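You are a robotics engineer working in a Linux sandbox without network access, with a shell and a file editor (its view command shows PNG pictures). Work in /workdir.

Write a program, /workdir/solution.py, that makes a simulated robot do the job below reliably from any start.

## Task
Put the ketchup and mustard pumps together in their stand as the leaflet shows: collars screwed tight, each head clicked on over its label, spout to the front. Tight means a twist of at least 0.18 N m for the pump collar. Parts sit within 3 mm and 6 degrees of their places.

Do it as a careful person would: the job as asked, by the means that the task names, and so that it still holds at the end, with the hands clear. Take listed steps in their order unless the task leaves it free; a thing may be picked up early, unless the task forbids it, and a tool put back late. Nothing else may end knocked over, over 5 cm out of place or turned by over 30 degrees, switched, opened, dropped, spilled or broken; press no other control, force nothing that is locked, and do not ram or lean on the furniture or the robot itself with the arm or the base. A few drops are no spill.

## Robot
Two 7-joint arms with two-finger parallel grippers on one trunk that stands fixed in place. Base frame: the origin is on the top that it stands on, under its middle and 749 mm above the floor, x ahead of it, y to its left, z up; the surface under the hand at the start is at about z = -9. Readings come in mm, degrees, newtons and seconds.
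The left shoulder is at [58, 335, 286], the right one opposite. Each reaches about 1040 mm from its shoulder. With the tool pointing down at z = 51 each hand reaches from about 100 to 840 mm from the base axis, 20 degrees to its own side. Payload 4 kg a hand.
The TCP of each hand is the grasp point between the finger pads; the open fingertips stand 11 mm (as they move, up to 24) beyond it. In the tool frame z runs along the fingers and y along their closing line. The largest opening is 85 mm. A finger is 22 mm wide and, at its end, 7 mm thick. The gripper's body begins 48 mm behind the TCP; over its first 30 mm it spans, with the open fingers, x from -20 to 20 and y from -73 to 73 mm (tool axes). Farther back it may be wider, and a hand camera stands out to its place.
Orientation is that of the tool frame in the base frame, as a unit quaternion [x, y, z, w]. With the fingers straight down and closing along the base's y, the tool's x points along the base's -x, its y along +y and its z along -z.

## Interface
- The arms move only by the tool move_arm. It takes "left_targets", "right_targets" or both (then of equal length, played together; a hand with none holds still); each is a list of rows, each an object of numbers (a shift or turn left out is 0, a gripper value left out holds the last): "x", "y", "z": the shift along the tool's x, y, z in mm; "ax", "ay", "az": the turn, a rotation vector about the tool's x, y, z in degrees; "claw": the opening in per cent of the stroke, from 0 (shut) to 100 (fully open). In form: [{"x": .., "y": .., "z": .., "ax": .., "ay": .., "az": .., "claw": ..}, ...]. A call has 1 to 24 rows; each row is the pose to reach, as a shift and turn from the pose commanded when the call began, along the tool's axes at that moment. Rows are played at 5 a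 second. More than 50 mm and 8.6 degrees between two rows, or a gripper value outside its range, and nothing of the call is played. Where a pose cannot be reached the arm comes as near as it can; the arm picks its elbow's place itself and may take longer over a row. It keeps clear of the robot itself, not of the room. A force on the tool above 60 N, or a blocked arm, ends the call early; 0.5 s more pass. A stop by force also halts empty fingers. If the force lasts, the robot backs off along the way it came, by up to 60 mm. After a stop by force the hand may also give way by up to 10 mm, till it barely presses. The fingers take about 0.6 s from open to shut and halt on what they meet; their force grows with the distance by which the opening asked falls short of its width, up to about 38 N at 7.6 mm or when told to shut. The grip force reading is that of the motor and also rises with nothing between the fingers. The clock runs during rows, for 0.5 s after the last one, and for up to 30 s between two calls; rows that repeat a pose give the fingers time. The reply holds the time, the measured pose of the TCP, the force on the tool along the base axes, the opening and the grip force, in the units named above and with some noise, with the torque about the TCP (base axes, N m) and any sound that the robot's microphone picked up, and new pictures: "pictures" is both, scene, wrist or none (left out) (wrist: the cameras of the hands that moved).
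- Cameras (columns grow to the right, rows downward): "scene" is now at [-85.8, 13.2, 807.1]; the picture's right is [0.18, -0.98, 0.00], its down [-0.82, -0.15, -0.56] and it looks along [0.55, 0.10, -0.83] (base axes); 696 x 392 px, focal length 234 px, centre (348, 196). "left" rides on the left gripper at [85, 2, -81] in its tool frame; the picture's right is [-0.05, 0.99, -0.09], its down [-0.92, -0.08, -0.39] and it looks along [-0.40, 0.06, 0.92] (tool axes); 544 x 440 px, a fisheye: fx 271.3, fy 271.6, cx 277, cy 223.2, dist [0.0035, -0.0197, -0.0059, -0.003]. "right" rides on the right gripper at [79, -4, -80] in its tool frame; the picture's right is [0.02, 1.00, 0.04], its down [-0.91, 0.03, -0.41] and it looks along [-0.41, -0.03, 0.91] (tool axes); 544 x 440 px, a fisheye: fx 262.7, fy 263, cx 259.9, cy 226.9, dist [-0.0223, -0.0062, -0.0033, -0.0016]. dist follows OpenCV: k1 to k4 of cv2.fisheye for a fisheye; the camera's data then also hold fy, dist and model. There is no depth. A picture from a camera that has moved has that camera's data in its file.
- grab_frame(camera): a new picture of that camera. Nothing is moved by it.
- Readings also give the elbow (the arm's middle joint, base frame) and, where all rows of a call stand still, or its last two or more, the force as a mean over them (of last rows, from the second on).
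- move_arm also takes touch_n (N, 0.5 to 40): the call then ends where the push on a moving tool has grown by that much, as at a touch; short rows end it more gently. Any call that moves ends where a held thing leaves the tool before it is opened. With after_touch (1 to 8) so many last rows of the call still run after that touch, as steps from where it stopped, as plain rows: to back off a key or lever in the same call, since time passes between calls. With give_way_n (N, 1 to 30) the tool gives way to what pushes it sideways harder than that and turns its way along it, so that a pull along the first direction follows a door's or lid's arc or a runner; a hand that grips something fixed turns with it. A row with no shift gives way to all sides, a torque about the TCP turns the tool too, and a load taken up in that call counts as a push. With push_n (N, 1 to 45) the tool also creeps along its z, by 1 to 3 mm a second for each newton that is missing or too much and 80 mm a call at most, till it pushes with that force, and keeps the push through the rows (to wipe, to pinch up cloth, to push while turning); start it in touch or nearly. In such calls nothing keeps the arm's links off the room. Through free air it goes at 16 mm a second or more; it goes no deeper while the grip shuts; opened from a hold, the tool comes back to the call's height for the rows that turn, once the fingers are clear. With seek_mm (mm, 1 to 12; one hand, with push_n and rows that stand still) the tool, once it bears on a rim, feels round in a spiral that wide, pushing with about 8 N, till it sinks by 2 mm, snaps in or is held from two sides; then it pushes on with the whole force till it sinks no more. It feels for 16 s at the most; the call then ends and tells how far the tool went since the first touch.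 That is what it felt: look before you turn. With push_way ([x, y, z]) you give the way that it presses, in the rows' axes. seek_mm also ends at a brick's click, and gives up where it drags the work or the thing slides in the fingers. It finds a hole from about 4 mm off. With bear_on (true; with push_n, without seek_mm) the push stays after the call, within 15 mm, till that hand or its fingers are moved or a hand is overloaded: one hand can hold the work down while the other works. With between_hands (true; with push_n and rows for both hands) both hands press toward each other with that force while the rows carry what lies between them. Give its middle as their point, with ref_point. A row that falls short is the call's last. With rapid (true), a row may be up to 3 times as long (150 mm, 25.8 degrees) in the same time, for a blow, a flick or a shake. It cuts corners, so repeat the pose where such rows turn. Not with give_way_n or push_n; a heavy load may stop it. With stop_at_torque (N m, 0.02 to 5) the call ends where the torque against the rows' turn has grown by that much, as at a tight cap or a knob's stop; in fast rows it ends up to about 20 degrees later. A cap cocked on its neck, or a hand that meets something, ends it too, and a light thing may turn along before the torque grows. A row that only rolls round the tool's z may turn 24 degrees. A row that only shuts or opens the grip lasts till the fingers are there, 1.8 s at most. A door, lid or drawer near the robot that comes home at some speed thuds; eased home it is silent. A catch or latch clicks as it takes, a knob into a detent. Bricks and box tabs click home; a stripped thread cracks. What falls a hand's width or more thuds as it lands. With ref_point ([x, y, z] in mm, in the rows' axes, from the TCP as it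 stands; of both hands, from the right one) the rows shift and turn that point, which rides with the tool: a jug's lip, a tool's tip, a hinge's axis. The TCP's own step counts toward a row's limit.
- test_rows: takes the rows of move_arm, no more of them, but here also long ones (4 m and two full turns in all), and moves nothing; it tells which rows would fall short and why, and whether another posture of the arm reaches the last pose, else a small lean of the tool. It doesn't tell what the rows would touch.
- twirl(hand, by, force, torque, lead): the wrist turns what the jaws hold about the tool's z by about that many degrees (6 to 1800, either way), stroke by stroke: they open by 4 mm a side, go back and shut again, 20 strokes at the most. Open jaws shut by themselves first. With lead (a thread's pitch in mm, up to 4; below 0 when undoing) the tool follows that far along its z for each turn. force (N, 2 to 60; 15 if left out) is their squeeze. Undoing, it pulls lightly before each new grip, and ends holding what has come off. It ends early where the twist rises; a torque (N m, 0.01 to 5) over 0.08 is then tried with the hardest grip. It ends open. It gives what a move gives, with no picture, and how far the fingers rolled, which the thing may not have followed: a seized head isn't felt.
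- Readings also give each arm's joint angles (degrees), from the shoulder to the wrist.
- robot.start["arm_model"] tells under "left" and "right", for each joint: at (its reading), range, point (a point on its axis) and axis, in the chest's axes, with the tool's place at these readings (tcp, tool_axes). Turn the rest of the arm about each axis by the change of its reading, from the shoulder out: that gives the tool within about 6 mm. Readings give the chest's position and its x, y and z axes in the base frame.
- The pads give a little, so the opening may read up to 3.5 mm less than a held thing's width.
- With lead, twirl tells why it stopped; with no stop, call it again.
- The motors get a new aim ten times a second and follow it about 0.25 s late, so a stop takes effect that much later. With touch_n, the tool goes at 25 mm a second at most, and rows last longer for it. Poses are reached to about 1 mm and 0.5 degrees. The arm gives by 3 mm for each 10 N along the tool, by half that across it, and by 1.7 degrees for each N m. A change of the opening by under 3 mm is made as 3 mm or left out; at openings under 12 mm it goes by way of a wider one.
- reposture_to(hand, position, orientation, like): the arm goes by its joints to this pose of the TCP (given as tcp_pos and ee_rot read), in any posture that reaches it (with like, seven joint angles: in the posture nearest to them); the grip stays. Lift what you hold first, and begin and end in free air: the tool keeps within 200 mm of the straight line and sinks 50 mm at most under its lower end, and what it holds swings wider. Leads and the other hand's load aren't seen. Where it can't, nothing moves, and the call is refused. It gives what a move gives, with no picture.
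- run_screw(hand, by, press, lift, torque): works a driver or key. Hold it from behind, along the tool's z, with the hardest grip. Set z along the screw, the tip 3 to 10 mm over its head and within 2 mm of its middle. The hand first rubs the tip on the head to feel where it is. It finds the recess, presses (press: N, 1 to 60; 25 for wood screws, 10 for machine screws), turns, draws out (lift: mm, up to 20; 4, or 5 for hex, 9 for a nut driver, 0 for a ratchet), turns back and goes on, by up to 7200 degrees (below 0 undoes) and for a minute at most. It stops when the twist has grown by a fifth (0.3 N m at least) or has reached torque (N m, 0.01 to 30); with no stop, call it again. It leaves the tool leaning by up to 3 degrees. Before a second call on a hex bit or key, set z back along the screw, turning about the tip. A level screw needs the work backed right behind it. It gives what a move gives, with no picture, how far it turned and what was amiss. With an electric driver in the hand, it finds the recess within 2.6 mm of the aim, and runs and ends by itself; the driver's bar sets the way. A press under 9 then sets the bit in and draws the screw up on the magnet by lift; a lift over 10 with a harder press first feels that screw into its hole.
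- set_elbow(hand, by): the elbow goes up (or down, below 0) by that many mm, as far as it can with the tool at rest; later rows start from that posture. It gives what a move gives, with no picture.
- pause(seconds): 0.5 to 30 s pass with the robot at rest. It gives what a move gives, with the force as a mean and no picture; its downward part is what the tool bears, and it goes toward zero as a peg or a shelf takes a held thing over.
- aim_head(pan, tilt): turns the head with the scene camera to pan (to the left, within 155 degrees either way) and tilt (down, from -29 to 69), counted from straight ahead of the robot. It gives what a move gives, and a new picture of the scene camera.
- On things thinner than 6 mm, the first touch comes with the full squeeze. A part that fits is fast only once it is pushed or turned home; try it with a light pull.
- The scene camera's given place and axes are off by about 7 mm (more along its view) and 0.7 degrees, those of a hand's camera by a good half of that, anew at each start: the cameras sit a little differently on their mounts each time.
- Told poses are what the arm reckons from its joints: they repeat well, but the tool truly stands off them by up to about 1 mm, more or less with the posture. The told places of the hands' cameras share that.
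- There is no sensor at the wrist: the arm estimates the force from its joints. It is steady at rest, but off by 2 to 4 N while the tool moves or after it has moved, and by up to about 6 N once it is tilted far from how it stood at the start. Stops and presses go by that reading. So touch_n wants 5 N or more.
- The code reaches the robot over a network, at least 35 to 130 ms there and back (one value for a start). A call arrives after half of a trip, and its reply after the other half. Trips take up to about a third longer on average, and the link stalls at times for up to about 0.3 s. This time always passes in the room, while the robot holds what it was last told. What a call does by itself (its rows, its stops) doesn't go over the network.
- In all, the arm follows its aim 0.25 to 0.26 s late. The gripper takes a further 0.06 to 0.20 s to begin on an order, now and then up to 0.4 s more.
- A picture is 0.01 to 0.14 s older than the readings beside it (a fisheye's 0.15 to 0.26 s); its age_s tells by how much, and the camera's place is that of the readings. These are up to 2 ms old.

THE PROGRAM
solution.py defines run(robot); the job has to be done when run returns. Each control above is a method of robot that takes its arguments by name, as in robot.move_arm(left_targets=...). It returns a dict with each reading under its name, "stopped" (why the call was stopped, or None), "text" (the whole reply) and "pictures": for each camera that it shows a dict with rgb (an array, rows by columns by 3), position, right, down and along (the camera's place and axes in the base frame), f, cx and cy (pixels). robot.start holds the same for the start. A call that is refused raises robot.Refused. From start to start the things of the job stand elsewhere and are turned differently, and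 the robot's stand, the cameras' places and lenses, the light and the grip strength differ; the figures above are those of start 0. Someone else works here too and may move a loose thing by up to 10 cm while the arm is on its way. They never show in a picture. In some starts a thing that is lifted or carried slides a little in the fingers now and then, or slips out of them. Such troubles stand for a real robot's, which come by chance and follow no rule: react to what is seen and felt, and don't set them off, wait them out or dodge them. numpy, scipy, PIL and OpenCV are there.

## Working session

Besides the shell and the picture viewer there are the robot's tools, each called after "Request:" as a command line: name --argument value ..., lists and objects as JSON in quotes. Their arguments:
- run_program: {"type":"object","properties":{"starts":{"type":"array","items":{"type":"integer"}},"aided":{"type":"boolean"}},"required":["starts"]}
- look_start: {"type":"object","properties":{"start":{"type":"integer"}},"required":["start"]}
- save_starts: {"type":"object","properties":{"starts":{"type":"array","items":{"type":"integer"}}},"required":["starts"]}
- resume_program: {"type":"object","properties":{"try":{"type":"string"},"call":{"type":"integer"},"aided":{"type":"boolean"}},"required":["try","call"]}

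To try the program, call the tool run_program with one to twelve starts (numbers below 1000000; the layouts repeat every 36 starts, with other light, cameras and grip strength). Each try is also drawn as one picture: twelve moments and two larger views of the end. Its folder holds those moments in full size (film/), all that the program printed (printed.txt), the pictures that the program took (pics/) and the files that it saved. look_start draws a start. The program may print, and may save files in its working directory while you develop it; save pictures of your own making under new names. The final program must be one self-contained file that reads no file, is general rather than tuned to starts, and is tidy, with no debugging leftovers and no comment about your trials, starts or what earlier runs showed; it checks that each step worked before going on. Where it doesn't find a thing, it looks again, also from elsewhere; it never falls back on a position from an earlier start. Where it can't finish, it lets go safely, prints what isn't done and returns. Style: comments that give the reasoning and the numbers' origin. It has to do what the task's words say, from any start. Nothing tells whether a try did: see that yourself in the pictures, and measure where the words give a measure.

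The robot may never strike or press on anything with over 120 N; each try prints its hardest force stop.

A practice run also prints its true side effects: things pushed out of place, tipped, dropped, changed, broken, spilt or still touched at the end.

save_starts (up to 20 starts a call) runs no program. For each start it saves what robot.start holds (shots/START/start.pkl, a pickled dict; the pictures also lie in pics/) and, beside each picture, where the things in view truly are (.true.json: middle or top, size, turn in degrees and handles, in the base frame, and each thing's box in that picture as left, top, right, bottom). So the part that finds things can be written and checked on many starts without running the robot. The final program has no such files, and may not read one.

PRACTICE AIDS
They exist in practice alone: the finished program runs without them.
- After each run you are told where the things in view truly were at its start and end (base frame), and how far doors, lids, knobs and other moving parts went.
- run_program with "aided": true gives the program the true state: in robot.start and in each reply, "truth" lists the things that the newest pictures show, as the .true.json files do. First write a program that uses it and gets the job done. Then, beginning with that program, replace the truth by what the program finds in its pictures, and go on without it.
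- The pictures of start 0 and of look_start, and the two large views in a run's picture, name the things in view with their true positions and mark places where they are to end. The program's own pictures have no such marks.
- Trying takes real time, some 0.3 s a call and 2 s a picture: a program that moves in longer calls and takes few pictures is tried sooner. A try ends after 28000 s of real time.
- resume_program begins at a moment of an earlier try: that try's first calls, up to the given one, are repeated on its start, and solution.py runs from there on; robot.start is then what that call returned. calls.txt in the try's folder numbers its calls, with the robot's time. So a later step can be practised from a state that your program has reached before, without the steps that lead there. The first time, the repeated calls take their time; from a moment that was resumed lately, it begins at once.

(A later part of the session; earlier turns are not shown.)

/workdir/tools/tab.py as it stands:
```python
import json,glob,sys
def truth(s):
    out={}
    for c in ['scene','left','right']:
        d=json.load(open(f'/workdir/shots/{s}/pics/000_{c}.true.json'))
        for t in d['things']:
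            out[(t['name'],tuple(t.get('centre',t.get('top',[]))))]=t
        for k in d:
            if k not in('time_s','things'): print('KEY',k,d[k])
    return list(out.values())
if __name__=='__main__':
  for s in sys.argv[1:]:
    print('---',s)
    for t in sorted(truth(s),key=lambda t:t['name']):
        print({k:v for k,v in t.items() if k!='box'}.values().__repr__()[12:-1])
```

```bash
cd /workdir && grep -n -B6 "set in plunger" runs/015_start5/log.txt | cut -c1-260 | head -16; echo; grep -n -B5 -A2 "left the tool" runs/014_start13/log.txt | cut -c1-240 | head -30; cat tools/plantest.py; cat tools/data.py
```

```text
405-    barrel x1 1.65 moved [0. 0.1 0. ] err [-0.2 -0.4 0.7] yaw 0.0 tilt 0.0/0
406-408 502.1 r move 3  [378.5, -46.4, 228.7] w 11.5 F [-1.0, -2.5, -1.3] {"right joints allow a turn about the tool's z of": [230.0, -250.0]}
407-409 504.1 r move 7 {'touch_n': 8} [379.1, -46.0, 220.4] w 11.5 F [-2.9, -3.5, -0.2] {"right joints allow a turn about the tool's z of": [230.0, -250.0]}
408-410 506.5 r move 9 {'touch_n': 8} [379.8, -45.9, 176.5] w 11.5 F [0.2, -2.8, 0.2] {"right joints allow a turn about the tool's z of": [230.0, -250.0]}
409-411 509.0 r move 9 {'touch_n': 8} [378.9, -46.3, 168.4] w 11.5 F [-1.0, -2.3, 0.6] {'stopped': "stopped in row 9 (right hand): the force on the tool changed by as much as was asked; the commanded pose now lies on the row's line, as f
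410-412 510.6 r move 4 {'touch_n': 8} [379.9, -45.8, 168.3] w 11.5 F [-0.5, -2.2, 0.5] {'stopped': "stopped in row 4 (right hand): the force on the tool changed by as much as was asked; the commanded pose now lies on the row's line, as f
411:    set in plunger (0, 0) short 0.3 let_go 0.0
--
444-    barrel x1 1.61 moved [-0.6 -0.1 0. ] err [-0.4 -0.3 0.7] yaw 0.0 tilt 0.0/0
445-443 541.8 r move 3  [449.6, -112.6, 231.2] w 11.5 F [-3.8, -0.8, 0.0] {"right joints allow a turn about the tool's z of": [240.0, -230.0]}
446-444 543.8 r move 7 {'touch_n': 8} [449.5, -112.2, 222.1] w 11.5 F [-4.1, 1.1, -2.2] {"right joints allow a turn about the tool's z of": [240.0, -230.0]}
447-445 546.1 r move 9 {'touch_n': 8} [449.2, -112.8, 178.4] w 11.5 F [-1.8, -2.4, -1.0] {"right joints allow a turn about the tool's z of": [240.0, -230.0]}
448-446 548.6 r move 9 {'touch_n': 8} [450.3, -111.6, 170.9] w 11.5 F [-1.3, -1.5, -1.0] {'stopped': "stopped in row 9 (right hand): the force on the tool changed by as much as was asked; the commanded pose now lies on the row's line, as f
449-447 550.4 r move 5 {'touch_n': 8} [449.9, -112.4, 170.9] w 11.5 F [-2.3, -0.3, -0.9] {'stopped': "stopped in row 5 (right hand): the force on the tool changed by as much as was asked; the commanded pose now lies on the row's line, as f
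450:    set in plunger (0, 0) short 1.0 let_go 0.0

156-    lid x1 1.06 moved [ 0.5 -0.2 1. ] err [ 0.2 -0.5 0.9] yaw 0.6 tilt 0.0/0
157-178 229.5 l move 3  [490.1, 266.7, 51.4] w 49.6 F [-2.7, -2.9, -1.4] {"left joints allow a turn about the tool's z of": [220.0, -250.0]}
158-179 231.2 l move 5 {'touch_n': 8} [490.6, 268.1, 32.7] w 49.6 F [0.6, -0.6, -1.0] {"left joints allow a turn about the tool's z of": [220.0, -250.0]}
159-180 232.6 l move 2  [490.5, 268.2, 32.7] w 34.9 F [0.6, -0.8, -0.8] {"left joints allow a turn about the tool's z of": [220.0, -250.0]}
160-182 234.2 l move 5  [490.2, 268.0, 64.9] w 34.9 F [-1.1, 0.2, -3.7] {"left joints allow a turn about the tool's z of": [220.0, -250.0]}
161:184 234.8 l move 6  [490.9, 268.1, 69.8] w 4.8 F [-1.4, 0.8, -3.0] {'stopped': 'stopped in row 1 (left hand): the held thing left the tool; the commanded pose is now the measured one', "left joints allow a turn about 
162:    SETBACK the left arm did not get through: stopped in row 1 (left hand): the held thing left the tool; the commanded pose is now the measured one
163-    HELD TROUBLE 4.8
164-185 235.5 l move 1 {'pictures': 'wrist'} [491.0, 268.1, 69.8] w 0.0 F [-1.8, 1.1, -2.4] {"left joints allow a turn about the tool's z of": [220.0, -250.0]}
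--
264-    barrel x1 0.91 moved [ 0.4 -0.1 0.6] err [ 0.9 -0.8 1. ] yaw 0.0 tilt 0.0/0
265-279 333.3 r move 3  [503.3, -406.8, 143.0] w 46.8 F [-0.8, 0.0, -0.1] {"right joints allow a turn about the tool's z of": [230.0, -240.0]}
266-280 334.9 r move 5 {'touch_n': 8} [502.5, -407.2, 122.5] w 46.8 F [-1.2, -2.0, -0.1] {"right joints allow a turn about the tool's z of": [230.0, -240.0]}
267-281 336.1 r move 2  [502.5, -406.5, 123.5] w 32.0 F [-1.0, -2.7, -0.1] {"right joints allow a turn about the tool's z of": [230.0, -240.0]}
268-283 337.7 r move 5  [502.5, -406.7, 155.1] w 29.6 F [-2.7, -1.4, -1.2] {"right joints allow a turn about the tool's z of": [230.0, -240.0]}
269:285 338.4 r move 7  [503.2, -407.1, 157.5] w 0.0 F [-2.1, -2.5, -1.7] {'stopped': 'stopped in row 1 (right hand): the held thing left the tool; the commanded pose is now the measured one', "right joints allow a turn abou
270:    SETBACK the right arm did not get through: stopped in row 1 (right hand): the held thing left the tool; the commanded pose is now the measured one
271-    HELD TROUBLE 0.0
272-286 339.1 r move 1 {'pictures': 'wrist'} [503.3, -407.1, 157.4] w 0.0 F [-2.0, -2.6, -1.9] {"right joints allow a turn about the tool's z of": [230.0, -240.0]}
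import sys; sys.path.insert(0,'/workdir/tools')
from data import *
from tab import truth
from multiprocessing import Pool
cv2.setNumThreads(1)
def one(s):
    tt={(k['name'],tuple(k['centre'])):k for k in truth(s)}
    for f in glob.glob('runs/*/survey.pkl'):
        if int(f.split('start')[1].split('/')[0])%36==s: tt.update({(k['name'],tuple(k['centre'])):k for k in pickle.load(open(f,'rb'))['truth']}); break
    tt=list(tt.values()); sc=np.mean([k['size'][2]/120 for k in tt if 'barrel' in k['name']])
    T=[Thing(KINDS[kindof(k['name'])],tpose(k,sc),sc) for k in tt if kindof(k['name']) in KINDS]
    S=Scene(); S.loose=[t for t in T if t.kind is not STAND]
    if len(S.loose)==len(T): return f'{s} no stand'
    S.stand=[t for t in T if t.kind is STAND][0]; S.bays=dict(zip(HEADS,BAYS)); S.pumps={h:[] for h in HEADS}
    for t in tt:
        if 'tray' in t['name']:
            for k,q in zip(SOCKETS.values(),((39.5,64,4),(39.5,0,4),(100,64,4))): S.sockets.append(Thing(k,Pose(tpose(t,sc).outer(sc*np.array(q)*[1,1 if 'ketc' in t['name'] else -1,1])),sc))
        if 'leaflet' in t['name']:
            F=Pose(t['centre'],about_z(t['yaw']-90)).at_height(S.floor); S.find_leaflet(F.outer([(t['size'][1]/2-z/2,y,z) for y in np.linspace(-175,175,20) for z in range(30,200,20)]))
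    class R: start=pickle.load(open(f'shots/{s}/start.pkl','rb'))
    A=[Arm(R,'left'),Arm(R,'right')]; P=[Planner(S,*A),Planner(S,*A[::-1])]; out=f'{s}:'; t0=time.time()
    for step in STEPS:
        for bay in HEADS:
            best=None
            for part in [p for p in S.loose if p.kind in step.kinds and (p.kind not in HEADS or p.kind is bay)]:
                for pl in P: best=pl.best_plan(part,bay,[],best.cost if best else 30) or best
            if not best: out+=f' {step.kinds[0].name}:NONE'; continue
            g=best.grip; room=best.planner.room(best.part.pose@g.tool,g.opening,but=best.part)
            if best.cost>2: out+=f' {best.part.kind.name[:4]}({best.planner.arm.side[0]} c{best.cost:.0f} l{g.lean} r{room:.0f} w{g.width:.0f})'
            S.loose.remove(best.part); S.pumps[bay].append(best.part.at(best.planner.seat(best.part.kind,bay)))
    return out+' %.0fs'%(time.time()-t0)
with Pool(2) as p:
    for o in p.imap(one,range(20)): print(o)
import sys,pickle,glob,time; sys.path.insert(0,'/workdir')
import sol; from sol import *
np.set_printoptions(suppress=True,precision=2,linewidth=200)
def mkview(e): return View(e['side'],e['pic'],Pose(e['pos'],e['rot']),e['w'])
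def load(d):
    D=pickle.load(open(d+'/survey.pkl','rb'))
    return [mkview(e) for e in D['log']],D['truth']
def save(ims,cols,f='/workdir/m.png'):
    h=max(i.shape[0] for i in ims); w=max(i.shape[1] for i in ims)
    W=np.zeros((h*((len(ims)+cols-1)//cols),w*cols,3),np.uint8)
    for k,i in enumerate(ims):
        if i.ndim==2: i=np.dstack([i]*3)
        W[k//cols*h:k//cols*h+i.shape[0],k%cols*w:k%cols*w+i.shape[1]]=np.clip(i,0,255)
    cv2.imwrite(f,W[...,::-1])
def kindof(n):
    for k in ('jar','lid','barrel','spring','plunger','collar','stand','leaflet','tray'):
        if n.endswith(k): return k
    return 'ketchup head' if 'ketchup' in n else 'mustard head'
def loadc(d,close=False):
    import os
    D=pickle.load(open(d+'/survey.pkl','rb'))
    C=pickle.load(open('/workdir/calibs.pkl','rb'))
    v=[mkview(e) for e in D['log']]
    if d not in C:
        C[d]={s:(p.pos,p.rot) for s,p in calibrate(v,*matched_rays(v)).items()}; pickle.dump(C,open('/workdir/calibs.pkl','wb'))
    if close: v+=[mkview(e) for e in D.get('close',[]) if 'other' not in e]
    for w in v: w.camera=w.told@Pose(*C[d][w.side])
    t=D['truth']
    S={'jar':(57,118,98),'stand':(196,143,59),'tray':(216,275,29),'barrel':(33,33,120)}
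    a=np.array([(k['size'],S[kindof(k['name'])]) for k in t if kindof(k['name']) in S]); sc=(a[:,0]*a[:,1]).sum()/(a[:,1]**2).sum()
    return v,t,sc
def tpose(k,sc):
    kd=kindof(k['name']); R=about_z(k['yaw']-90)
    H=dict(jar=98,lid=26,barrel=120,spring=59,plunger=96,collar=26,stand=59,tray=29).get(kd,28)
    if 'head' in kd:
        R=R@about_y(k['tilt']); return Pose(np.array(k['centre'])-R@[37.5*sc,0,14*sc],R)
    return Pose(np.array(k['centre'])-[0,0,H*sc/2],R)
KINDS={k.name:k for k in (STAND,JAR,LID,BARREL,SPRING,PLUNGER,COLLAR,MUSTARD_HEAD,KETCHUP_HEAD)}
def world(d,close=False):
    v,t,sc=loadc(d,close)
    for s in('left','right'):
        W=[w for w in v if w.side==s]; g=white_of([w for w in W if w.tool.pos[2]>280])
        for w in W: w.white=g
    return v,[Thing(KINDS[kindof(k['name'])],tpose(k,sc),sc) for k in t if kindof(k['name']) in KINDS],t
def overlay(th,w,others=(),size=300,R=None,extra=()):
    p=w.pixels(th.edges(w.camera.pos,others)[0]); q=w.pixels(th.outer(th.kind.skin)); c=(q.min(0)+q.max(0))/2; R=R or int((q.max(0)-q.min(0)).max()/2+10)
    k=size/(2*R); im=cv2.warpAffine(w.rgb,np.array([[k,0,size/2-k*c[0]],[0,k,size/2-k*c[1]]]),(size,size),flags=cv2.INTER_CUBIC)
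    if th.kind.tone is DARK: im=(255*(im/255)**.6).astype(np.uint8)
    for x in p: cv2.circle(im,tuple(np.rint((x-c)*k+size/2).astype(int)),1,(0,255,0),-1)
    for e in extra:
        for x in w.pixels(e.edges(w.camera.pos,[o for o in [th,*others] if o is not e and o.kind is not e.kind])[0]): cv2.circle(im,tuple(np.rint((x-c)*k+size/2).astype(int)),1,(255,0,255),-1)
    return im
def seeing(th,v,n=6):
    V=[w for w in v if w.shows(w.pixels(th.outer(th.kind.skin[::5]))).mean()>.7]
    return sorted(V,key=lambda w:norm(w.camera.pos-th.middle))[:n]
```

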